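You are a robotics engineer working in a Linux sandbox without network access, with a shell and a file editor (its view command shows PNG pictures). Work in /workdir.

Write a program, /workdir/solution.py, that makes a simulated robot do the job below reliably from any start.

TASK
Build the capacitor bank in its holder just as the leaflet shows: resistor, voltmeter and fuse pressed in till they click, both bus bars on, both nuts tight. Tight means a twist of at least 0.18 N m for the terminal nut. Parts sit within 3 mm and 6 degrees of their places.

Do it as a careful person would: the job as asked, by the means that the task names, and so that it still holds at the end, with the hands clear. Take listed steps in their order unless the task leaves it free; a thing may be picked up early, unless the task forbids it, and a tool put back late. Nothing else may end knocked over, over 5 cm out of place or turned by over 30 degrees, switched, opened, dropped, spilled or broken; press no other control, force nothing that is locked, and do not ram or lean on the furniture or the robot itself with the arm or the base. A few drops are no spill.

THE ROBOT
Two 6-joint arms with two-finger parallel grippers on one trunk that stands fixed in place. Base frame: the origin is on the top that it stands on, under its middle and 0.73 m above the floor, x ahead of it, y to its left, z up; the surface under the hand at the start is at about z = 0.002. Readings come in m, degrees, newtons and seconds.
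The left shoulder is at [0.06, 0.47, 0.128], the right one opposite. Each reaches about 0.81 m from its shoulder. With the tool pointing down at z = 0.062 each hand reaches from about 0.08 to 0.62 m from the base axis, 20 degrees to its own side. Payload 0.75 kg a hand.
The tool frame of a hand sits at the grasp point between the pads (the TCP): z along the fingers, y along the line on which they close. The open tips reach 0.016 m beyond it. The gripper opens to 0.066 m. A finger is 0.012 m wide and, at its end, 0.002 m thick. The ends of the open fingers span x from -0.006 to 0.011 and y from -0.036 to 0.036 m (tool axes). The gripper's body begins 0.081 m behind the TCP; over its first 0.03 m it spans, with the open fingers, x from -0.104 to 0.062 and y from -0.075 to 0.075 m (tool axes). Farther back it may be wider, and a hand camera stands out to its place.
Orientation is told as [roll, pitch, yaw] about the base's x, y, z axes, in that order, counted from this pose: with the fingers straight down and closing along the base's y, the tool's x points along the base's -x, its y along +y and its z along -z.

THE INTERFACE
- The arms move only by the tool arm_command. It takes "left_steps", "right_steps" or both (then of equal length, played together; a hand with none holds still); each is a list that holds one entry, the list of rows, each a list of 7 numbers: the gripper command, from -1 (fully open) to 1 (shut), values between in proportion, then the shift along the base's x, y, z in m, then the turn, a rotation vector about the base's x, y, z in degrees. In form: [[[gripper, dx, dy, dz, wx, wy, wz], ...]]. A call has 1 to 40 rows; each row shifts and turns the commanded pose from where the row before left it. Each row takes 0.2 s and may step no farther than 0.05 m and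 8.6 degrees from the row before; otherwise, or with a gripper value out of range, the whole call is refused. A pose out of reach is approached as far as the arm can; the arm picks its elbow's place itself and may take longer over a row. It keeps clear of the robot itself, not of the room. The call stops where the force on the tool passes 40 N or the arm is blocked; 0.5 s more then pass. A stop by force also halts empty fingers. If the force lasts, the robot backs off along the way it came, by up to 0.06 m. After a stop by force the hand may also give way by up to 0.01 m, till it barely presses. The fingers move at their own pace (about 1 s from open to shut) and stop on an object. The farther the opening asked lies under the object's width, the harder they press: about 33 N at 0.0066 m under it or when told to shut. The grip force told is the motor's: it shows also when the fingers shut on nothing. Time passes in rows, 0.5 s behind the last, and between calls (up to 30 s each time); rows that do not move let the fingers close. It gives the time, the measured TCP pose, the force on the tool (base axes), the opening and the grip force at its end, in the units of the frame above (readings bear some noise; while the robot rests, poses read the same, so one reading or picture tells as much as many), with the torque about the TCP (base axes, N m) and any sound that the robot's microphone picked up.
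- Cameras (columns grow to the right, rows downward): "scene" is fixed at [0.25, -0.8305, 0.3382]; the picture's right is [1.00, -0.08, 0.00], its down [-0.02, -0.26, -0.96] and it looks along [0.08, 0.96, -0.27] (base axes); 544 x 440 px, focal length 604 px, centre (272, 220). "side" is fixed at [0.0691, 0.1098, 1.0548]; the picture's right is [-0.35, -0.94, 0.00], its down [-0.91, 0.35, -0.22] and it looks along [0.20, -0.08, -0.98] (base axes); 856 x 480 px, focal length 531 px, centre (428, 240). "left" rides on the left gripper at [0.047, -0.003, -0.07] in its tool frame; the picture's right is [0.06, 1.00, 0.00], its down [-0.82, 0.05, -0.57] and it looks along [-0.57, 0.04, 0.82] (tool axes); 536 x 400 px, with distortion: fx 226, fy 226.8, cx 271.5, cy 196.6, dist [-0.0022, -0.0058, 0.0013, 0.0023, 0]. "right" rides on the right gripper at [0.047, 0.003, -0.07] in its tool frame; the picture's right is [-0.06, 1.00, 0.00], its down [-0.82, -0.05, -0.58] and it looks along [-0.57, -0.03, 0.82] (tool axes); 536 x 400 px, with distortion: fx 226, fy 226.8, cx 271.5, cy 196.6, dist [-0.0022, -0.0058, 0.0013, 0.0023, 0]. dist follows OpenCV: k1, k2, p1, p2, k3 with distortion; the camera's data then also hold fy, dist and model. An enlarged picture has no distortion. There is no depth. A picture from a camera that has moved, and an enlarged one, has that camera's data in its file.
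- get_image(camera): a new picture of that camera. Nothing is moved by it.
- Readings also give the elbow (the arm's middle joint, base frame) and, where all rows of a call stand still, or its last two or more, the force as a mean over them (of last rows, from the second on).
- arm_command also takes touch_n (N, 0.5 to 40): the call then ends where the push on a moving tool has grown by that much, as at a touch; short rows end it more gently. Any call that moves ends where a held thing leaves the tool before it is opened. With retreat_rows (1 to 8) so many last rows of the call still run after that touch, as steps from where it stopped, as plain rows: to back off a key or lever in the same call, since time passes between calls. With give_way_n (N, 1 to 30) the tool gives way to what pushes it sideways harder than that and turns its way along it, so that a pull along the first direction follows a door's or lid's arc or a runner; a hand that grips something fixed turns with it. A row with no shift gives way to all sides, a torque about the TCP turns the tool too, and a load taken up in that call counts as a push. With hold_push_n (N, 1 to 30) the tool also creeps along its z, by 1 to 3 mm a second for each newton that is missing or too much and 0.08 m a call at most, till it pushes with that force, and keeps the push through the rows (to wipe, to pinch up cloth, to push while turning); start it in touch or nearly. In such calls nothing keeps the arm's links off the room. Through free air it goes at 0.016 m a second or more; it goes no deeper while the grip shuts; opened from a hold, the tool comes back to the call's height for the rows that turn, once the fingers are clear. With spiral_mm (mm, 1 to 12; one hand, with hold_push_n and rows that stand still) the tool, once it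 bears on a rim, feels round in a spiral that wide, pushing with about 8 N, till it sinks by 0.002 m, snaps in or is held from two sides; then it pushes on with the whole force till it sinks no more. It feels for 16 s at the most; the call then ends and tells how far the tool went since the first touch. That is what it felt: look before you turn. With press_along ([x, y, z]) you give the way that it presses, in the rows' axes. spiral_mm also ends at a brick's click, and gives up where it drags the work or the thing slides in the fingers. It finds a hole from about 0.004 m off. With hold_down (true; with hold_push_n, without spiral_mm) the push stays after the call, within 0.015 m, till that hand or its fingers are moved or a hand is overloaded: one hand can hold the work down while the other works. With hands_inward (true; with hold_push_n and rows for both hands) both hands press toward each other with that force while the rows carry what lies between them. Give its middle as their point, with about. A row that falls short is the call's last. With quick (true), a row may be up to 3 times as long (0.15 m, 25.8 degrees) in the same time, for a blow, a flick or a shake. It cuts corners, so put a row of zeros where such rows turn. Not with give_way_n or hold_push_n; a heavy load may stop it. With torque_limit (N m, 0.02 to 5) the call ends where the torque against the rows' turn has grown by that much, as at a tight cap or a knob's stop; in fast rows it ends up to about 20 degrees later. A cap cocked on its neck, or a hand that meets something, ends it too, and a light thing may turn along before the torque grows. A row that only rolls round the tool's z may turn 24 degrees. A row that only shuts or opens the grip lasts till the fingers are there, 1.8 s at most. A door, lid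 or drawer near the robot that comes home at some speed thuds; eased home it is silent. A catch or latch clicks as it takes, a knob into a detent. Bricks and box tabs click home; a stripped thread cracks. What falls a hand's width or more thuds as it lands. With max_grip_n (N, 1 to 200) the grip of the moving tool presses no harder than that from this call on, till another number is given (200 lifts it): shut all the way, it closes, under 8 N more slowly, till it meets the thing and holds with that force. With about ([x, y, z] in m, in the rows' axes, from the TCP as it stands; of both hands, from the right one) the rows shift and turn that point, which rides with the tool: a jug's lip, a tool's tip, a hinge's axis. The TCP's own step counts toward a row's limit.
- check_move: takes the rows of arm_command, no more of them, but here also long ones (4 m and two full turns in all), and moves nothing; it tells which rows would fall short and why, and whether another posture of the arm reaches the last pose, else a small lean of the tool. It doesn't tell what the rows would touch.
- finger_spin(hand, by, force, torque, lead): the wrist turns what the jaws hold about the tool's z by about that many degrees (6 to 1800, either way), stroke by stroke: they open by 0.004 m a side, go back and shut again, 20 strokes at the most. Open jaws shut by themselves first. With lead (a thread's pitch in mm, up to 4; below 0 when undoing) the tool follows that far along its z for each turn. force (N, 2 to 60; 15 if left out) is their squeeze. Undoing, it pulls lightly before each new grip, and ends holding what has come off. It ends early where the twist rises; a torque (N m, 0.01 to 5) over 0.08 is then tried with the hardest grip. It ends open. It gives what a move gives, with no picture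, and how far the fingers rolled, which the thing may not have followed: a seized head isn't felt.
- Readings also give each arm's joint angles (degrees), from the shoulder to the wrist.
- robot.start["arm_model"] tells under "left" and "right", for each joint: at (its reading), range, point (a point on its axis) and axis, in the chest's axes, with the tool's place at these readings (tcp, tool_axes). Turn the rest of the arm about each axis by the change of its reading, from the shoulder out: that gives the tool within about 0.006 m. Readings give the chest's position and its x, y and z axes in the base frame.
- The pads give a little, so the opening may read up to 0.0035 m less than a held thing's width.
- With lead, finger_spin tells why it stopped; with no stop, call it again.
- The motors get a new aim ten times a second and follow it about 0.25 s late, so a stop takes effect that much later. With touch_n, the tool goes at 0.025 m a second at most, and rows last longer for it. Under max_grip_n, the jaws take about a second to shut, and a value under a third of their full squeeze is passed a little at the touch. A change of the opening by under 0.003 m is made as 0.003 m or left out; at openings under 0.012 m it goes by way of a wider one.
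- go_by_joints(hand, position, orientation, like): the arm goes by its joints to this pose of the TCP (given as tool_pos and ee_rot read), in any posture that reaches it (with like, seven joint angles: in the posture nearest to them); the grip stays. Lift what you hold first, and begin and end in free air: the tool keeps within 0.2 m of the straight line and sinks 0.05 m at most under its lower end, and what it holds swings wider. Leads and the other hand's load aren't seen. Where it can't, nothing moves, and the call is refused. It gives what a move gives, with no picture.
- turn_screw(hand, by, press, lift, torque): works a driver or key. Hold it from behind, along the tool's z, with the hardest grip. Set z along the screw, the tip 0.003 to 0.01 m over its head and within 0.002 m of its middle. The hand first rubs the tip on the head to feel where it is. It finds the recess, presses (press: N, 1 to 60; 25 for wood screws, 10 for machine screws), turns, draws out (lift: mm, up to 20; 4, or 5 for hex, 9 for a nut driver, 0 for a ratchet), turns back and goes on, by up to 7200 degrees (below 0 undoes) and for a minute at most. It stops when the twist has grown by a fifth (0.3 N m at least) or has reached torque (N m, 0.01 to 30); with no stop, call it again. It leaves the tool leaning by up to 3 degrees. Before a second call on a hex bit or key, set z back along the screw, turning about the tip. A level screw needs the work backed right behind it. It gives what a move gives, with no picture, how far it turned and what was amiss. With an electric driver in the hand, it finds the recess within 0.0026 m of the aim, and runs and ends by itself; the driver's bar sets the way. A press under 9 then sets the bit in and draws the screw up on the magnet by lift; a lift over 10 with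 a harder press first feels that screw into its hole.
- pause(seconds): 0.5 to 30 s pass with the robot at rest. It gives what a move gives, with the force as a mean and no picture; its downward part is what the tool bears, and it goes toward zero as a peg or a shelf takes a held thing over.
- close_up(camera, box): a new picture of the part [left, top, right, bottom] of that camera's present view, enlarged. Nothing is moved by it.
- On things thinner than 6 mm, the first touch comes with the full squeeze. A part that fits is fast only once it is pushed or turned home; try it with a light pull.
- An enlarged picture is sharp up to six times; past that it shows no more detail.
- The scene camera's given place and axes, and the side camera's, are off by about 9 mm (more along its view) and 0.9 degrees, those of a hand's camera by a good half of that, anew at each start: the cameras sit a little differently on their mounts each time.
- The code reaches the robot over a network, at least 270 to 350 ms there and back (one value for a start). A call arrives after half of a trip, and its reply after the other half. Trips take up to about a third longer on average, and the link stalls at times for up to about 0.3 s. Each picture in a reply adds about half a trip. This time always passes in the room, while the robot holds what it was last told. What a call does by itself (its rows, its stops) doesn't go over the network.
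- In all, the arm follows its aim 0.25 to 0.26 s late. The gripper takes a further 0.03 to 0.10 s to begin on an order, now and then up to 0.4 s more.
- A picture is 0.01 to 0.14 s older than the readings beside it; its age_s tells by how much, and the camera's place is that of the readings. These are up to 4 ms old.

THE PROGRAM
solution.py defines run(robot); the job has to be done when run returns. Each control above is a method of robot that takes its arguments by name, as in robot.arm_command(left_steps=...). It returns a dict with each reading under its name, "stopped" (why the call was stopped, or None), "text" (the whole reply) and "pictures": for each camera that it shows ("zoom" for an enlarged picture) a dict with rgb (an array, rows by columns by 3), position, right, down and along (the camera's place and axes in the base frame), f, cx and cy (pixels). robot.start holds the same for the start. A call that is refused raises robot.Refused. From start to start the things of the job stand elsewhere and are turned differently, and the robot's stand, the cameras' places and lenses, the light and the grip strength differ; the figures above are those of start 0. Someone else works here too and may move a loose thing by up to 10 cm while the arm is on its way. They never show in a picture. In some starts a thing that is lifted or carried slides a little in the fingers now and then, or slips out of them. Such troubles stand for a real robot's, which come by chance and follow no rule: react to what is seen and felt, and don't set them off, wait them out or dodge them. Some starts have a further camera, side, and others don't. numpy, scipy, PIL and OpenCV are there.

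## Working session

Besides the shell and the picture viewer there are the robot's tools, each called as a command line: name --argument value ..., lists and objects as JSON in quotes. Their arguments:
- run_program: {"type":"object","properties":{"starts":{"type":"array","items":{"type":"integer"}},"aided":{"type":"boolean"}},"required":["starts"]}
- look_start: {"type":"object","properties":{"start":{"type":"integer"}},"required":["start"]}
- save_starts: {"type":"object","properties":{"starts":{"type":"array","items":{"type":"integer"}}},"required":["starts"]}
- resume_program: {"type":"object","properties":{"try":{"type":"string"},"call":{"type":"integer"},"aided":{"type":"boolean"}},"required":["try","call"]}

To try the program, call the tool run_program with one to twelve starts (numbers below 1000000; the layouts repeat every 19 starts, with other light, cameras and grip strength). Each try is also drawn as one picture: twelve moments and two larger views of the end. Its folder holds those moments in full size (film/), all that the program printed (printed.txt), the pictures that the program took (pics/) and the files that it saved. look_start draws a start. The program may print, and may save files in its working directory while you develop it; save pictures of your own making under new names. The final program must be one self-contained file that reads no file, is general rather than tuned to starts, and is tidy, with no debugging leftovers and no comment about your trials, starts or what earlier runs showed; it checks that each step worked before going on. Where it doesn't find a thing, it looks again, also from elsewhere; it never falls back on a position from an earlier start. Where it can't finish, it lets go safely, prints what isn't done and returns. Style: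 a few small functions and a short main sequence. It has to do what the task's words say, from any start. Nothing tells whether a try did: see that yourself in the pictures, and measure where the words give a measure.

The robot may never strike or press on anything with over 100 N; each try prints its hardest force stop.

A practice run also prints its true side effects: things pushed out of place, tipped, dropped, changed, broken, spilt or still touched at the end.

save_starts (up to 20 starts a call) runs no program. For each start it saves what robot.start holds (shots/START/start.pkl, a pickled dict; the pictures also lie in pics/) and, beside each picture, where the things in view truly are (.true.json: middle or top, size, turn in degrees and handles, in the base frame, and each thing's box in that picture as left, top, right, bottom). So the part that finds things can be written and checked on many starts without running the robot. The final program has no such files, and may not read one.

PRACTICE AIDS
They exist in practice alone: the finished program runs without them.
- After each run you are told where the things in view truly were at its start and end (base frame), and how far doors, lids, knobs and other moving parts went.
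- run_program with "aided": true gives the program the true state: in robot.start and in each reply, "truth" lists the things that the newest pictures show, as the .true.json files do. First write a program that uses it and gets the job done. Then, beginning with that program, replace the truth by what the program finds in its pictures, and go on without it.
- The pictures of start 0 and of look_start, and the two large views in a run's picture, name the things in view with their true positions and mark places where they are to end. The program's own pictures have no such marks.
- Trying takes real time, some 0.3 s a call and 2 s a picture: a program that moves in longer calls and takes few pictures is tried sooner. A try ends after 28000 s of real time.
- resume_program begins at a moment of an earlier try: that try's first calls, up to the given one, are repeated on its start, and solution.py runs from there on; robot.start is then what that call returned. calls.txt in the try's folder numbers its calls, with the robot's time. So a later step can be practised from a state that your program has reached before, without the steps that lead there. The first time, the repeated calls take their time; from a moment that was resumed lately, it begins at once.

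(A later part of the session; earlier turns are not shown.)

```bash
cd /workdir; cat src/s6_bench.py src/s7_planner.py
```

```text
# ---------------------------------------------------------------- the parts, their places and what stands in the way

PAD_TIP = np.array([3.3, 0, 16.7]) * MM
LEAFLET_FOOT = 0.515
ROUND = range(0, 360, 15)
UPRIGHT, ON_SIDE, UPSIDE_DOWN, OTHER_SIDE = spin("x", (0, 90, 180, 270))
ON_END, ABOUT_FACE = spin("y", 90), spin("z", 180)


class Kind:
    """A kind of part. Lengths are given in mm.

    pinches: (point, frame whose y is the closing line, width); passes: how far the fingertips may pass the point;
    places: (x, y, z, yaw) in the holder; entry: how deep it goes into or onto its place; flips: motions after which
    it looks much the same; rests: how it is laid out on a table; tumbles: how else it may lie after a fall.
    """

    def __init__(self, name, pinches, passes, places, entry, flips, rests, tumbles, any_yaw=False, pad=PAD_TIP):
        self.name, self.shape, self.entry, self.any_yaw = name, SHAPES[name], entry * MM, any_yaw
        self.places = [flat(x * MM, y * MM, z * MM, yaw) for x, y, z, yaw in places]
        self.all_rests = [raised(rest, -carry(rest, self.shape.corners)[:, 2].min()) for rest in rests + tumbles]
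        self.rests = self.all_rests[:len(rests)]
        options = [(pose(np.array(point) * MM) @ frame @ spin("y", pitch) @ DOWN @ pose((0, 0, depth * MM) - pad),
                    width * MM, 1 - depth / max(passes))
                   for (point, frame, width), pitch, depth in itertools.product(pinches, range(-180, 180, 10), passes)]
        self.grasps, self.widths, self.shallow = map(np.array, zip(*options))
        low, high = self.shape.corners.min(0), self.shape.corners.max(0)
        self.middle, self.size = (low + high) / 2, high - low
        self.bounds, self.foot = lattice(low, high, 0.03), lattice(low, high * (1, 1, 0) + low * (0, 0, 1), 0.3)
        self.surround = lattice(low - 0.008, high + 0.008, 0.1)
        self.lookalikes = pose(self.middle * (1, 0, 1)) @ np.array([UPRIGHT, *flips]) @ pose(-self.middle * (1, 0, 1))
        self.paint, self.is_long = self.shape.solids[0][0], self.size[0] > 0.1
        self.level = 0.004 if self.is_long else carry(self.rests[-1], self.middle)[2] + 0.003


def from_the_top(tools):
    """Whether a hand comes from above and closes along the level."""
    return (tools[..., 2, 2] < -0.48) & (np.abs(tools[..., 2, 1]) < 0.2)


def around(point, widths, frame=UPRIGHT):
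    return [(point, frame @ spin("z", yaw), width) for yaw, width in widths.items()]


def bar_kind(name, place):
    pinches = around((-27, 0, 16), {0: 12, 90: 28, 180: 12, 270: 28})
    flips = [pose((x * MM, 0, 0)) @ turn for x in (0, -54, 54) for turn in (UPRIGHT, ABOUT_FACE)][1:]
    return Kind(name, pinches, (7, 3), [place], 11.7, flips, [UPRIGHT], [ON_SIDE, OTHER_SIDE])


KINDS = {kind.name: kind for kind in [
    Kind("resistor", around((0, 0, 14.5), {0: 15, 90: 50, 180: 15, 270: 50})
         + around((0, 0, 11), {0: 22, 180: 22}, ON_SIDE), (0.5, 3, 5), [(-85, FRONT_ROW, 0, 0)], 6.7,
         [spin(axis, 180) for axis in "xyz"], [UPRIGHT, ON_SIDE], [ON_END]),
    Kind("voltmeter", around((0, 0, 15), {0: 26, 90: 48, 180: 26, 270: 48})
         + around((0, 0, 12.3), {0: 24.5, 180: 24.5}, ON_SIDE), (3, 5.5), [(0, FRONT_ROW, 0, 0)], 6.7,
         [ABOUT_FACE], [UPRIGHT], [ON_SIDE, UPSIDE_DOWN, OTHER_SIDE, ON_END]),
    Kind("fuse", around((0, 0, 21), dict.fromkeys(ROUND, 18)), (2.5, 6), [(85, FRONT_ROW, 0, 0)], 11.8,
         [UPSIDE_DOWN], [UPRIGHT, ON_SIDE], [], any_yaw=True),
    Kind("can", around((0, 0, 42), dict.fromkeys(ROUND, 40)), (8,), [(x, 0, 0, 0) for x in RINGS], 14,
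         spin("z", range(10, 360, 10)), [UPRIGHT], [ON_SIDE]),
    bar_kind("black bar", (-27, -10, 63.3, 0)),
    bar_kind("red bar", (27, 10, 63.3, 180)),
    Kind("nut", around((0, 0, 11.5), dict.fromkeys(ROUND, 27.5)), (6,), [(*at, 66.3, 0) for at in POSTS.values()],
         8.7, [], [UPRIGHT], [ON_SIDE, UPSIDE_DOWN], any_yaw=True, pad=PAD_TIP * (0, 1, 1)),
]}


def levelled(T):
    """The pose, turned about its origin so that one of its axes is upright, if that axis nearly is."""
    axis = np.abs(T[2, :3]).argmax()
    turn = np.cross(T[:3, axis] * np.sign(T[2, axis]), (0, 0, 1))
    return pose(T[:3, 3]) @ pose(turn=turn * (norm(turn) < 8 * DEG)) @ pose(-T[:3, 3]) @ T


class Part:
    """pose: where it last stood; held: its pose in the tool's frame, while in a hand; place: the one it fills."""

    def __init__(self, kind, T):
        self.kind, self.pose, self.held, self.place = kind, T, None, None
        self.is_touched = False

    @property
    def middle(self):
        return carry(self.pose, self.kind.middle)

    @property
    def bottom(self):
        return carry(self.pose, self.kind.shape.corners)[:, 2].min()


def hand_points(opening):
    """Points on the fingers, then on the gripper's rail, camera, bracket and wrist, in the tool's frame."""
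    finger = [(x, y, 16.7 - back) for back in (0, 8, 17, 27, 39, 51)
              for x in (-3 - 0.45 * back, 3.3, 9.6 + 0.32 * back) for y in (0, 2.5 + 0.42 * back)]
    finger = np.array(finger) * MM + (0, opening / 2, 0)
    return np.vstack([finger, finger * (1, -1, 1), HAND_BODY])


HAND_BODY = np.vstack([lattice((-24, -75, -68), (24, 75, -68), 30), lattice((42, -10, -64), (55, 10, -64), 20),
                       lattice((63, -10, -76), (63, 10, -76), 20), lattice((-96, -24, -86), (-56, 24, -86), 25),
                       lattice((-106, -24, -106), (-106, 24, -106), 25),
                       lathe([(52, z) for z in range(-110, -281, -34)], angles=np.arange(0, 360, 30))]) * MM


def distances(points, block):
    """How far the points lie outside a block: (pose, half size, whether it is round about its z)."""
    T, half, is_round = block
    over = np.abs(carry(inv(T), points)) - half
    if is_round:
        over = np.stack([norm(over[..., :2] + half[:2]) - half[0], over[..., 2]], -1)
    return norm(np.maximum(over, 0)) + np.minimum(over.max(-1), 0)


def slab(foot, low, high):
    """The room of a leaflet whose foot runs along y at this x and which leans back."""
    middle = pose((foot, (low + high) / 2, 0)) @ spin("y", 28) @ pose((0.1, 0, 0.1))
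    return middle, np.array([0.1, (high - low) / 2, 0.21]), False


class Bench:
    """What is known of the table: the holder, the parts, and the room that belongs to other things.

    lost: where a part was last seen; is_upset: a part may have fallen; mishaps: poses of the tool that went wrong.
    """

    def __init__(self, arms, holder):
        self.arms, self.holder, self.parts = arms, holder, []
        self.lost, self.is_upset, self.mishaps, self.failed_looks = None, False, [], []

    def missing(self):
        return [kind for kind in KINDS.values() if sum(part.kind is kind for part in self.parts) < len(kind.places)]

    def loose(self, kind):
        return [part for part in self.parts if part.kind is kind and part.place is None]

    def forget(self, part):
        self.parts = [other for other in self.parts if other is not part]
        self.lost = part.middle

    def note(self, kind, T):
        self.parts.append(Part(kind, T))
        self.lost = self.lost if self.missing() else None
        return self.parts[-1]

    def is_own(self, points):
        """Whether these points lie on the stretch of the table that belongs to this job."""
        return np.abs(points[..., 1] - self.holder[1, 3] - 0.04) < 0.41

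    def floor(self, point):
        """The height of the table or of the holder's plate under this point."""
        x, y, _ = carry(inv(self.holder), point) / MM
        return PLATE_TOP if abs(x) < 155 and -82 < y < 38 else MM

    def scene(self, without=None):
        return [(HOLDER, self.holder)] + [(p.kind.shape, p.pose) for p in self.parts if p is not without]

    def obstacles(self, without=None):
        y, low, high = self.holder[1, 3], -0.8, 0.8
        for depth, beside, _ in (point for part in self.parts for point in carry(part.pose, part.kind.bounds)):
            if depth > LEAFLET_FOOT + 0.015 and abs(beside - y) > 0.15:
                low, high = (low, min(high, beside - 0.04)) if beside > y else (max(low, beside + 0.04), high)
        fixed = [slab(LEAFLET_FOOT, low, high), slab(0.39, y + 0.42, 1), slab(LEAFLET_FOOT, -1, y - 0.38),
                 (pose((0.3, y + 0.75, 0)), np.array([0.3, 0.25, 0.1]), False),
                 (pose((0.4, y - 0.63, 0)), np.array([0.2, 0.25, 0.04]), False),
                 (np.eye(4), np.array([0.055, 0.055, 1]), True)]
        fixed += [(pose((0.06, side * 0.47, 0)), np.array([0.095, 0.095, 0.17]), True) for side in (-1, 1)]
        return fixed + [(T @ pose(middle), half, is_round) for shape, T in self.scene(without)
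                        for middle, half, is_round in shape.blocks]

    def free_places(self, kind):
        taken = [part.place for part in self.parts if part.kind is kind]
        return {k: self.holder @ T for k, T in enumerate(kind.places) if k not in taken}

    def entered_place(self, part):
        """The free place in or on which the part already stands, if any."""
        kind = part.kind
        for k, goal in self.free_places(kind).items():
            off = twist(inv(goal) @ part.pose)
            tilt = np.arccos(min(goal[:3, 2] @ part.pose[:3, 2], 1)) if kind.any_yaw else norm(off[3:])
            if norm(off[:2]) < 0.005 and abs(off[2]) < kind.entry + 0.004 and tilt < 10 * DEG:
                return k


def clearance(points, obstacles, floor=-1.0, most=0.04):
    """The least distance of each set of points (last but one axis) from the obstacles that rise above the floor."""
    least = np.full(points.shape[:-1], most)
    cloud = points.reshape(-1, 3)
    low, high = cloud.min(0), cloud.max(0)
    for block in obstacles:
        T, half, _ = block
        extent = np.abs(T[:3, :3]) @ half
        if T[2, 3] + extent[2] > floor + MM and np.all(np.abs(T[:3, 3] - (low + high) / 2) < extent + (high - low) / 2 + most):
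            near = np.all(np.abs(points - T[:3, 3]) < extent + most, axis=-1)
            least[near] = np.minimum(least[near], distances(points[near], block))
    return least.min(-1)


# ---------------------------------------------------------------- choosing arms, grasps and stops on the way

def approach_opening(width):
    return np.minimum(width + 0.016, FULL_OPENING)


def grasp_costs(bench, kind, T, floor, obstacles, fitting):
    """For each arm and grasp, how awkward it is to hold a part at this pose; fitting: it is being put in its place."""
    arms, tools = bench.arms, T @ kind.grasps
    lean = np.arccos(np.clip(-tools[:, 2, 2], -1, 1)) / DEG
    costs = np.full((len(arms), len(tools)), np.inf)
    usable = from_the_top(tools) & (lean < (3 if fitting and kind.name == "nut" else 90))
    for width in np.unique(kind.widths[usable]):
        chosen = np.flatnonzero(usable & (kind.widths == width))
        points = carry(tools[chosen], hand_points(width + 0.008 if fitting else approach_opening(width)))
        heights = points[..., 2] - floor
        cost = 5 * np.exp(-clearance(points, obstacles, floor) / (4 * MM)) + 0.5 * kind.shallow[chosen]
        cost += (lean[chosen] / (25 if fitting else 45)) ** 2 + 0.3 * (width > 0.045)
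        cost += (2 + 2 * fitting) * (kind.is_long and width > 0.02)
        cost += np.exp((1.5 * MM - heights.min(1).clip(-0.01)) / (0.5 * MM))
        cost += np.exp((0.012 - heights[:, -len(HAND_BODY):].min(1)) / 0.005)
        for mishap in bench.mishaps:
            cost += 0.6 * np.exp(-norm(twist(inv(mishap) @ tools[chosen]) / np.repeat((0.03, 25 * DEG), 3)) ** 2)
        for own, arm in zip(costs, arms):
            joints = joints_for(arm.shoulder, raised(tools[chosen], 0.025))
            margins = arm.margins(joints) / (2.5, 5, 7, 8, 4, 8)
            margins[:, 4] = np.minimum(margins[:, 4], (joints[:, 4] - 20) / 10)
            own[chosen] = 3 * (fitting and kind.name == "nut") * (joints[:, 5] > -30)
            own[chosen] += np.where(margins.min(1) > 0.4, cost + 2 * np.exp(-margins.clip(0)).sum(1), np.inf)
    return costs


def stops(bench, part, obstacles):
    """Roomy poses on the table between the arms at which a part can be set down to be taken anew."""
    kind, mat_edge = part.kind, bench.holder[0, 3] - 0.166
    rests = kind.all_rests[:2] if part.pose[2, 2] < 0.5 else kind.rests[:1]
    for x, y in itertools.product((0.15, 0.245), (-0.1, 0, 0.1)):
        spots = lattice((x - 0.03, y - 0.04, 0), (x + 0.03, y + 0.04, 0), 0.011)
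        dislike = 0.2 * norm(spots - (x, y, 0)) + 0.02 * (np.abs(spots[:, 0] - mat_edge) < 0.02)
        for turned in resting(kind, (0, 0, MM), np.arange(0, 360, 30), rests):
            room = clearance(spots[:, None] + carry(turned, kind.bounds), obstacles, 0.002, 0.03)
            best = np.argmax(room - dislike)
            if room[best] > 0.01:
                yield pose(spots[best]) @ turned


STOP_COST = 1.5
Move = collections.namedtuple("Move", "cost part arm grasp width goal place")


def plan(bench, part):
    """The first move of the easiest way to bring the part to a free place; place is None for a stop on the table."""
    kind, obstacles, entered = part.kind, bench.obstacles(part), bench.entered_place(part)
    goals = [(T @ spin("z", yaw), k) for k, T in bench.free_places(kind).items()
             for yaw in (ROUND if kind.any_yaw else [0])]
    if entered is not None:
        goals = [min(goals, key=lambda goal: (goal[1] != entered, norm(twist(inv(goal[0]) @ part.pose)[3:])))]
    taking = grasp_costs(bench, kind, part.pose, part.bottom, obstacles, False)
    totals = np.array([grasp_costs(bench, kind, T, T[2, 3] + 0.0067 * (kind.name != "nut"), obstacles, True)
                       for T, _ in goals])
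    if entered is None and (taking + totals).min() > STOP_COST + 1:
        places = list(stops(bench, part, obstacles))
        costs = np.array([grasp_costs(bench, kind, T, 0, obstacles, False) for T in places]).reshape(-1, *taking.shape)
        direct = onward = totals.min(0)
        for _ in range(4):
            via = costs + (costs + onward).min((1, 2), keepdims=True) + STOP_COST
            onward = np.minimum(direct, via.min(0, initial=np.inf))
        goals, totals = goals + [(T, None) for T in places], np.concatenate([totals, via])
    totals = totals + taking
    goal, arm, grasp = np.unravel_index(totals.argmin(), totals.shape)
    return Move(totals.min(), part, bench.arms[arm], kind.grasps[grasp], kind.widths[grasp], *goals[goal])
```

```bash
cd /workdir; cat src/s8_finder.py src/s9_handling.py
```

```text
# ---------------------------------------------------------------- finding the parts

ON_TABLE = [4 * MM] * 3 + [2.5 * DEG] * 3
SEEN = 0.55


def evidence(colours, paint):
    """How much each colour looks like this paint."""
    if paint == "black":
        return -colours[..., 2] - 0.5 * norm(colours[..., :2])
    a, b = PAINT_FEATURES[paint][:2] / norm(PAINT_FEATURES[paint][:2])
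    return colours[..., :2] @ (a, b) - 1.5 * np.abs(colours[..., :2] @ (-b, a))


def has_its_colour(view, kind, T, scene, leeway=28):
    """Whether the picture has the part's main hue, to within so many degrees, where the part should be."""
    pixels = view.project(carry(T, lattice(kind.middle - kind.size / 2, kind.middle + kind.size / 2, 0.004)))
    paints, _, owners = view.cast(pixels, [(kind.shape, T)] + scene)
    pixels = pixels[(paints == kind.paint) & (owners == 0) & view.inside(pixels)]
    if kind.paint == "black" or not len(pixels):
        return len(pixels) > 0
    colour = sample(view.features, pixels).mean((0, 1))
    return norm(colour[:2]) > 0.035 and abs(wrapped(heading(colour) - heading(PAINT_FEATURES[kind.paint]))) < leeway


def uncovered(view, scene):
    """Which pixels show none of the known things, the holder's plate and rings apart."""
    mask = np.ones(view.rgb.shape[:2], np.uint8)
    for shape, T in scene:
        for paint, corners, _ in shape.solids:
            if paint not in ("plate", "wall", "rim"):
                cv2.fillConvexPoly(mask, cv2.convexHull(view.project(carry(T, corners)).astype(np.int32)), 0)
    return cv2.erode(mask, np.ones((5, 5), np.uint8))


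def spots(view, kind, scene, allowed, most):
    """Where on the table patches of the part's paint and size stand out: (point, yaws to try)."""
    step = 2 * MM
    colours, seen, places = from_above(view, kind.level, step)
    seen *= cv2.remap(uncovered(view, scene), view.project(places).astype(np.float32), None, cv2.INTER_NEAREST)
    length, width = kind.size[:2] / step
    like = np.where(seen > 0, evidence(colours, kind.paint), -1).astype(np.float32)
    like = cv2.morphologyEx(like, cv2.MORPH_CLOSE, np.ones((int(0.8 * width) | 1,) * 2, np.uint8))
    like = cv2.morphologyEx(like + 2 - 2 * seen, cv2.MORPH_TOPHAT, np.ones((int(width + 16) | 1,) * 2, np.uint8))
    like = 0.15 * np.tanh(like / 0.15) * seen
    best, turns = np.zeros_like(like), np.zeros_like(like)
    cells = np.stack(np.meshgrid(*[np.arange(-int(length / 2) - 4, int(length / 2) + 5)] * 2, 0, indexing="ij"), -1)
    for yaw in range(0, 180, 3) if kind.is_long else [0]:
        x, y, _ = np.abs(np.moveaxis(carry(spin("z", -yaw), cells[:, :, 0]), -1, 0))
        core = (x < length / 2) & (y < width / 2) if kind.is_long else np.hypot(x, y) < (length + width) / 4
        flank = cv2.dilate(core.astype(np.uint8), np.ones((7, 7), np.uint8)) > core
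        match = cv2.filter2D(like, -1, core / core.sum() - 0.5 * flank / flank.sum(), borderType=cv2.BORDER_CONSTANT)
        best, turns = np.maximum(best, match), np.where(match > best, yaw, turns)
    steep = view.camera[2, 3] > 0.7 * norm(places[..., :2] - view.camera[:2, 3])
    best *= allowed(places) & steep
    for _ in range(most):
        cell = np.unravel_index(best.argmax(), best.shape)
        if best[cell] > 0.02:
            yield places[cell], turns[cell] + np.array([0, 180]) if kind.is_long else np.array(ROUND)
        best[norm(places - places[cell]) < 0.012 + kind.size[0] / 2] = 0


def likest(view, kind, guesses, scene, reach):
    """These poses, each shifted by up to reach (m) to explain the colours best, with their correlations, best first."""
    corners = [view.project(carry(T, kind.shape.corners)) for T in guesses]
    middle = carry(guesses[0], kind.middle)
    per_mm = view.scale(middle) * MM
    cell = max(1, per_mm * (1.5 if kind.is_long or kind.name == "can" else 0.7))
    low = np.min(corners, (0, 1)) - 7 * per_mm
    mask = np.zeros((((np.max(corners, (0, 1)) + 7 * per_mm - low) / cell).astype(int) + 1)[::-1], np.uint8)
    cv2.fillConvexPoly(mask, cv2.convexHull(((np.vstack(corners) - low) / cell).astype(np.int32)), 1)
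    mask = cv2.dilate(mask, np.ones((int(10 * per_mm / cell) | 1,) * 2, np.uint8))
    pixels = np.argwhere(mask)[:, ::-1] * cell + low
    inside = view.inside(pixels)
    free = uncovered(view, scene)[tuple(pixels[inside].astype(int).T[::-1])] > 0
    if free.sum() < 0.5 * len(pixels):
        return [(guesses[0], 0.0)]
    pixels = pixels[inside][free]
    steps = np.arange(-round(reach / MM * per_mm / cell), round(reach / MM * per_mm / cell) + 1) * cell
    shifts = np.array(list(itertools.product(steps, steps)))
    seen = sample(view.features, pixels + shifts[:, None])
    paints = np.array([view.cast(pixels, [(kind.shape, T)])[0] for T in guesses])
    drawn = np.tile(np.median(seen[len(shifts) // 2][(paints == "").mean(0) > 0.5], 0), paints.shape + (1,))
    for paint in {solid[0] for solid in kind.shape.solids}:
        drawn[paints == paint] = PAINT_FEATURES[paint]
    seen, drawn = ((a - a.mean(1, keepdims=True)).reshape(len(a), -1) for a in (seen, drawn))
    match = (drawn @ seen.T) / (norm(drawn)[:, None] * norm(seen) + 1e-9)
    moves = view.on_level(view.project(middle) + shifts[match.argmax(1)], middle[2]) - middle
    return [(pose(moves[k]) @ guesses[k], match[k].max()) for k in np.argsort(-match.max(1), kind="stable")]


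def resting(kind, point, yaws, rests):
    """The poses of a part that rests with its middle over this point of a level surface."""
    poses = np.array([spin("z", yaw) @ rest for rest in rests
                      for yaw in (yaws[:1] if kind.any_yaw and abs(rest[2, 2]) > 0.9 else yaws)])
    poses[:, :3, 3] += point - carry(poses, kind.middle) * (1, 1, 0)
    return poses


def guess_pose(bench, view, kind, point, yaws, scene):
    """How a part of this kind may lie near the point: poses and their correlations, best first."""
    rests = kind.all_rests if bench.is_upset else kind.rests
    guesses = resting(kind, np.r_[point[:2], bench.floor(point)], yaws, rests)
    return likest(view, kind, guesses, scene, 0.005 + 0.2 * min(kind.size[0], 0.05))


def settle(view, kind, T, scene):
    """A part that rests at about this pose, fitted to the picture: its pose and found share."""
    return locate(view, kind.shape, levelled(T), pose(carry(T, kind.middle)), 0.01, 3 if kind.is_long else 20,
                  ON_TABLE, scene)


def likeliest(view, kind, guesses, scene):
    """Of these (pose, merit), the best when the found share of its outline is added: pose, merit and share."""
    fits = [(*settle(view, kind, T, scene), match) for T, match in guesses]
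    T, share, match = max(fits, key=lambda found: found[1] + found[2])
    return T, match, share


def viewpoint(bench, kind, T):
    """An arm and its joint angles for a clear, slanting look at a part; long parts are seen from their side."""
    middle, tilts = carry(T, kind.middle), np.array([-35, -20, 0, 35])
    backs = np.array([pose((-0.015, 0, -0.125 / np.cos(tilt * DEG))) for tilt in tilts])
    tools = (pose(middle) @ spin("z", ROUND)[:, None] @ spin("y", tilts) @ DOWN @ backs).reshape(-1, 4, 4)
    eyes = carry(tools, bench.arms[0].mount[:3, 3])
    sights = (eyes - middle) / norm(eyes - middle)[:, None]
    cost = np.abs(np.arccos(sights[:, 2]) - 0.35)
    if kind.is_long or kind.name == "resistor":
        cost = 5 * (0.45 - np.abs(np.cross(sights, T[:3, 0])[:, 2])).clip(0) - np.abs(tools[:, :3, 1] @ T[:3, 0])
    obstacles = bench.obstacles()
    cost += 2 * np.exp(-clearance(middle + sights[:, None] * np.arange(0.02, 0.12, 0.01)[:, None], obstacles) / 0.01)
    cost += 10 * np.exp(-clearance(carry(tools, hand_points(FULL_OPENING)), obstacles) / 0.008)
    cost += sum(np.exp(-norm(eyes - eye) / 0.04) for eye in bench.failed_looks)
    options = []
    for arm in bench.arms:
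        joints = joints_for(arm.shoulder, tools)
        effort = np.abs(joints - arm.joints).max(1) / 300 + 0.3 * is_parked(arm)
        options += zip(np.where(arm.margins(joints).min(1) > 0, cost + effort, np.inf), [arm] * len(tools), joints)
    return min(options, key=lambda option: option[0])


def close_look(bench, kind, T):
    """A picture of what lies at this pose, taken from near by, and the known things that may hide it."""
    cost, arm, joints = viewpoint(bench, kind, T)
    if cost > 8:
        raise Trouble(f"the {kind.name} cannot be seen from near by")
    travel(bench, arm, joints, hand_points(arm.open_to(FULL_OPENING)))
    around_it = carry(T, kind.middle) + lattice(-np.ones(3), np.ones(3), 2) * (0.012 + kind.size.max() / 2)
    return arm.view(around_it), bench.scene() + [arm.fingers()]


def examine(bench, kind, T):
    """Take a close look at what may be a part, and note it if it is one."""
    view, scene = close_look(bench, kind, T)
    middle = carry(T, kind.middle)
    near = spots(view, kind, scene, lambda p: norm(p - middle) < 0.13, 1) if kind.is_long else [(middle, np.array(ROUND))]
    for point, yaws in near:
        T = likeliest(view, kind, guess_pose(bench, view, kind, point, yaws, scene)[:1 + 3 * bench.is_upset], scene)[0]
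        lookalikes = likest(view, kind, T @ kind.lookalikes, scene, 0.001)
        T, match, share = likeliest(view, kind, lookalikes if kind.is_long else lookalikes[:1], scene)
        if share > 0.7 and match > 0.45 and has_its_colour(view, kind, T, scene, 28 if bench.is_own(point) else 13):
            return bench.note(kind, T)
    bench.failed_looks.append(view.camera[:3, 3])


def place_seen(bench, view, goal, others):
    """Where this picture shows a place of the holder."""
    holder, share, _ = fit([view], HOLDER, bench.holder, [2 * MM] * 3 + [0.5 * DEG] * 3, 0.003, others)
    return holder @ inv(bench.holder) @ goal if share > 0.5 else goal


def look_into(bench, kind, goal):
    """Look whether a part stands in or on this place; notes and returns it if so."""
    view, scene = close_look(bench, kind, goal)
    seen = place_seen(bench, view, goal, scene[1:] + [(kind.shape, goal)])
    guesses = [(seen, 0.05), (raised(seen, 0.7 * kind.entry), 0)]
    guesses += [(seen @ flip, 0) for flip in kind.lookalikes[1:] if kind.is_long]
    T, _, share = likeliest(view, kind, guesses, scene)
    if share > SEEN and has_its_colour(view, kind, T, scene):
        return bench.note(kind, goal @ inv(seen) @ T)
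    bench.failed_looks.append(view.camera[:3, 3])


def overlook(bench, arm, joints):
    """A wide picture from there, and the fingers in it."""
    travel(bench, arm, joints, hand_points(arm.open_to(FULL_OPENING)))
    return arm.view(), arm.fingers()


def glimpses(bench, kind, views, radius):
    """Poses at which these pictures may show a part of this kind, the likeliest first.

    Beyond the job's own stretch of the table, only this radius around the place of a lost part counts.
    """
    def allowed(places):
        x, y = places[..., 0], places[..., 1] - bench.holder[1, 3]
        strayed = bench.lost is not None and norm((places - bench.lost)[..., :2]) < radius
        return (x > 0.03) & (x < np.where(np.abs(y) < 0.11, LEAFLET_FOOT, 0.6)) & (bench.is_own(places) | strayed)

    found = []
    for view, fingers in views:
        scene = bench.scene() + [fingers]
        for point, yaws in spots(view, kind, scene, allowed, 2 + len(kind.places)):
            T, match = guess_pose(bench, view, kind, point, yaws, scene)[0]
            T, share, _ = fit([view], kind.shape, T, ON_TABLE, 0.004, scene)
            if match + share > 1 and match > 0.3:
                found.append((match + share + bench.is_own(point), T))
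    return [T for _, T in sorted(found, key=lambda f: -f[0])]


def searches(bench):
    """Rounds of looks: first around the place where a part was lost, then over the whole table in several ways."""
    def over(x, y, roll=0):
        arm = bench.arms[int(y < 0)]
        return arm, arm.reachable(flat(x, y, 0.27, roll) @ DOWN)

    if bench.lost is not None:
        arm = bench.arms[int(bench.lost[1] < 0)]
        yield [(arm, aimed(arm, bench.lost * (1, 1, 0), 0.27, 0, 0, roll)) for roll in (-45, 45)]
    for rows in (((0.11, 0.2), (0.28, 0.2), (0.44, 0.18)), ((0.44, 0.3), (0.36, 0.06), (0.2, 0.08), (0.22, 0.36))):
        yield [over(x, side * y) for side in (1, -1) for x, y in rows[::side]]
    yield [over(x, side * y, -side * 90) for side in (1, -1) for x in (0.18, 0.4) for y in (0.04, 0.2, 0.38)]


def search_views(bench, kind, views, radius):
    """Examine what these pictures suggest, till no part of this kind is missing."""
    tried = []
    for T in glimpses(bench, kind, views, radius):
        middle = carry(T, kind.middle)
        known = [distances(middle, (p.pose @ pose(p.kind.middle), p.kind.size / 2, False)) < 0.003 for p in bench.parts]
        if kind in bench.missing() and not any(known + [norm(middle - point) < 0.015 for point in tried]):
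            tried.append(middle)
            with contextlib.suppress(Trouble):
                examine(bench, kind, T)


def find_parts(bench):
    """Look till every part is known, or every way of looking has been tried."""
    for kind in bench.missing():
        for goal in bench.free_places(kind).values():
            if bench.lost is not None and norm((carry(goal, kind.middle) - bench.lost)[:2]) < 0.025:
                look_into(bench, kind, goal)
    for count, looks in enumerate(searches(bench)):
        views = [overlook(bench, arm, joints) for arm, joints in looks if bench.missing()]
        for kind in sorted(bench.missing(), key=lambda kind: -kind.size.max()):
            search_views(bench, kind, views, 0.13 + 0.08 * count)
    bench.lost = None


# ---------------------------------------------------------------- picking up, carrying and setting down

TRAVEL_HEIGHT = 0.105
IN_HAND = np.array([(3 * MM, MM, 3 * MM), (2 * DEG, 4 * DEG, 2 * DEG)])
TIPS = PAD_TIP + lattice((-0.004, -0.01, 0), (0.004, 0.01, 0), 0.02)


class Lost(Trouble):
    """The part is not where it should be."""


def aloft(arm, tool, points):
    """Joint angles over this pose at which all these points of the tool are at the height for travel."""
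    for _ in range(2):
        tool = raised(tool, max(TRAVEL_HEIGHT - carry(tool, points)[:, 2].min(), 0))
        joints = arm.reachable(tool)
        tool = tool_at(arm.shoulder, joints)
    return joints


def travel(bench, arm, end, points, without=None):
    """Go up, then over to these joint angles on the first way that keeps these points of the tool clear."""
    def room(way):
        joints = np.vstack([np.linspace(a, b, 12) for a, b in zip(way, way[1:])])
        return clearance(carry(tool_at(arm.shoulder, joints), points), obstacles, most=0.015).min()

    park(bench.arms[arm is bench.arms[0]])
    start, obstacles = aloft(arm, arm.tool, points), bench.obstacles(without)
    higher = [arm.reachable(raised(tool_at(arm.shoulder, joints), 0.04)) for joints in (start, end)]
    ways = [[start, end], [start, *higher, end]]
    for x, y in ((0.28, 0.15), (0.24, 0.25), (0.3, 0.05)):
        turning = arm.reachable(pose((x, y * np.sign(arm.shoulder[1]), 0.18)) @ DOWN)
        ways.append([start, np.r_[turning[:5], start[5] + turning[0] - start[0]].clip(*arm.limits),
                     np.r_[turning[:5], end[5] + turning[0] - end[0]].clip(*arm.limits), end])
    arm.follow(max(ways, key=room), pace=0.03)


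def come_down(arm, target, points, height):
    """Go to this height over the target, ending with a sinking elbow and the shoulder at rest."""
    arm.follow([arm.reachable(raised(target, height + 0.018)), arm.poised(target, points, height + 0.007),
                arm.poised(target, points, height)], rest=1, pace=0.012)
    arm.relax(slice(2))


def close_in(arm, target, points, height, within):
    """Go in short steps to this height over the target, till the points are lined up with it."""
    for _ in range(9):
        beside, over = arm.miss(target, points)
        if -2 * MM < over - height < 1.5 * MM and beside < within:
            return
        arm.trim(raised(target, max(min(over, height), over - 0.004, height - MM)), points)
    beside, over = arm.miss(target, points)
    if beside > 0.005 or over > height + 0.005:
        raise Trouble("something is in the hand's way")


def push(arm, target, points, effort, step):
    """Sink toward the target and past it till it clicks, or the hand has fallen short by the effort (m) in all."""
    clicks, short = arm.clicks, 0
    for _ in range(20):
        short = max(short + arm.trim(raised(target, max(arm.miss(target, points)[1] - step, -0.012)), points), 0)
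        if short > effort or arm.clicks > clicks or arm.reply["stopped"]:
            break
    arm.relax()
    return arm.clicks > clicks


def look_at(arm, bench, part):
    """Fit a part anew from where the hand is; returns how far (m) it lies from where it was thought to."""
    kind = part.kind
    T, share = settle(arm.view(carry(part.pose, kind.surround)), kind, part.pose, bench.scene(part) + [arm.fingers()])
    if share < SEEN:
        raise Lost(f"the {kind.name} is not where it was")
    part.pose, before = T, part.middle
    return norm(part.middle - before)


def grip(move):
    move.part.is_touched = True
    move.arm.set_opening(0)
    if abs(move.arm.opening + 0.001 - move.width) > 0.004:
        raise Lost(f"the fingers missed the {move.part.kind.name}")


def take(bench, move):
    """Look at the part twice on the way down, and grip it."""
    arm, part = move.arm, move.part
    hand = hand_points(arm.open_to(approach_opening(move.width)))
    travel(bench, arm, aloft(arm, part.pose @ move.grasp @ pose((0, 0, -0.07)), hand), hand, part)
    if look_at(arm, bench, part) > 0.008:
        raise Trouble(f"the {part.kind.name} has moved")
    arm.follow([arm.reachable(part.pose @ move.grasp @ pose((0, 0, -0.045)))])
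    look_at(arm, bench, part)
    target = part.pose @ move.grasp
    come_down(arm, target, TIPS, 0.007)
    close_in(arm, target, TIPS, 0, 1.3 * MM)
    grip(move)
    part.held = inv(arm.tool) @ part.pose


def is_holding(move):
    return move.part.held is not None and move.arm.opening > move.width - 0.008


def check_hold(move):
    """See how the part lies in the fingers now; it can slide and turn along their faces."""
    arm, part, kind = move.arm, move.part, move.part.kind
    if not is_holding(move):
        raise Lost(f"the {kind.name} slipped out of the fingers")
    slid = twist(part.held @ move.grasp) * (1, 0, 1, 0, 1, 0)
    held = pose(slid[:3], slid[3:]) @ inv(move.grasp)
    view, spread = arm.view(carry(arm.tool @ held, kind.surround)), np.sqrt(IN_HAND ** 2 @ held[:3, :3] ** 2).ravel()
    faces = arm.tool @ pose(PAD_TIP / 2) @ ON_SIDE
    T, share = locate(view, kind.shape, arm.tool @ held, faces, 0.009, 20, spread, [arm.fingers()])
    if share < 0.45:
        raise Trouble(f"the {kind.name} is not seen in the hand")
    part.held = inv(arm.tool) @ T


def carry_to(bench, move, goal):
    arm, part = move.arm, move.part
    points = np.vstack([hand_points(arm.opening), carry(part.held, part.kind.bounds)])
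    travel(bench, arm, aloft(arm, goal @ inv(part.held), points), points, part)


def bring(bench, move):
    """Lift the part and carry it over its goal, with a look at it before and after."""
    move.arm.follow([move.arm.reachable(raised(move.arm.tool, 0.025))], pace=0.01)
    check_hold(move)
    carry_to(bench, move, move.goal)
    check_hold(move)


def let_go(move):
    """Open and draw back."""
    arm, part = move.arm, move.part
    if part.held is not None:
        part.pose, part.held = arm.tool @ part.held, None
    arm.set_opening(min(move.width + 0.01, FULL_OPENING))
    arm.follow([arm.reachable(arm.tool @ pose((0, 0, -0.045)))], pace=0.012)


def set_down(move, goal):
    arm, part = move.arm, move.part
    target, points = goal @ inv(part.held), carry(part.held, part.kind.bounds)
    come_down(arm, target, points, 0.012)
    close_in(arm, target, points, 0.004, 0.004)
    push(arm, target, points, 0.006, 0.0035)
    let_go(move)
```

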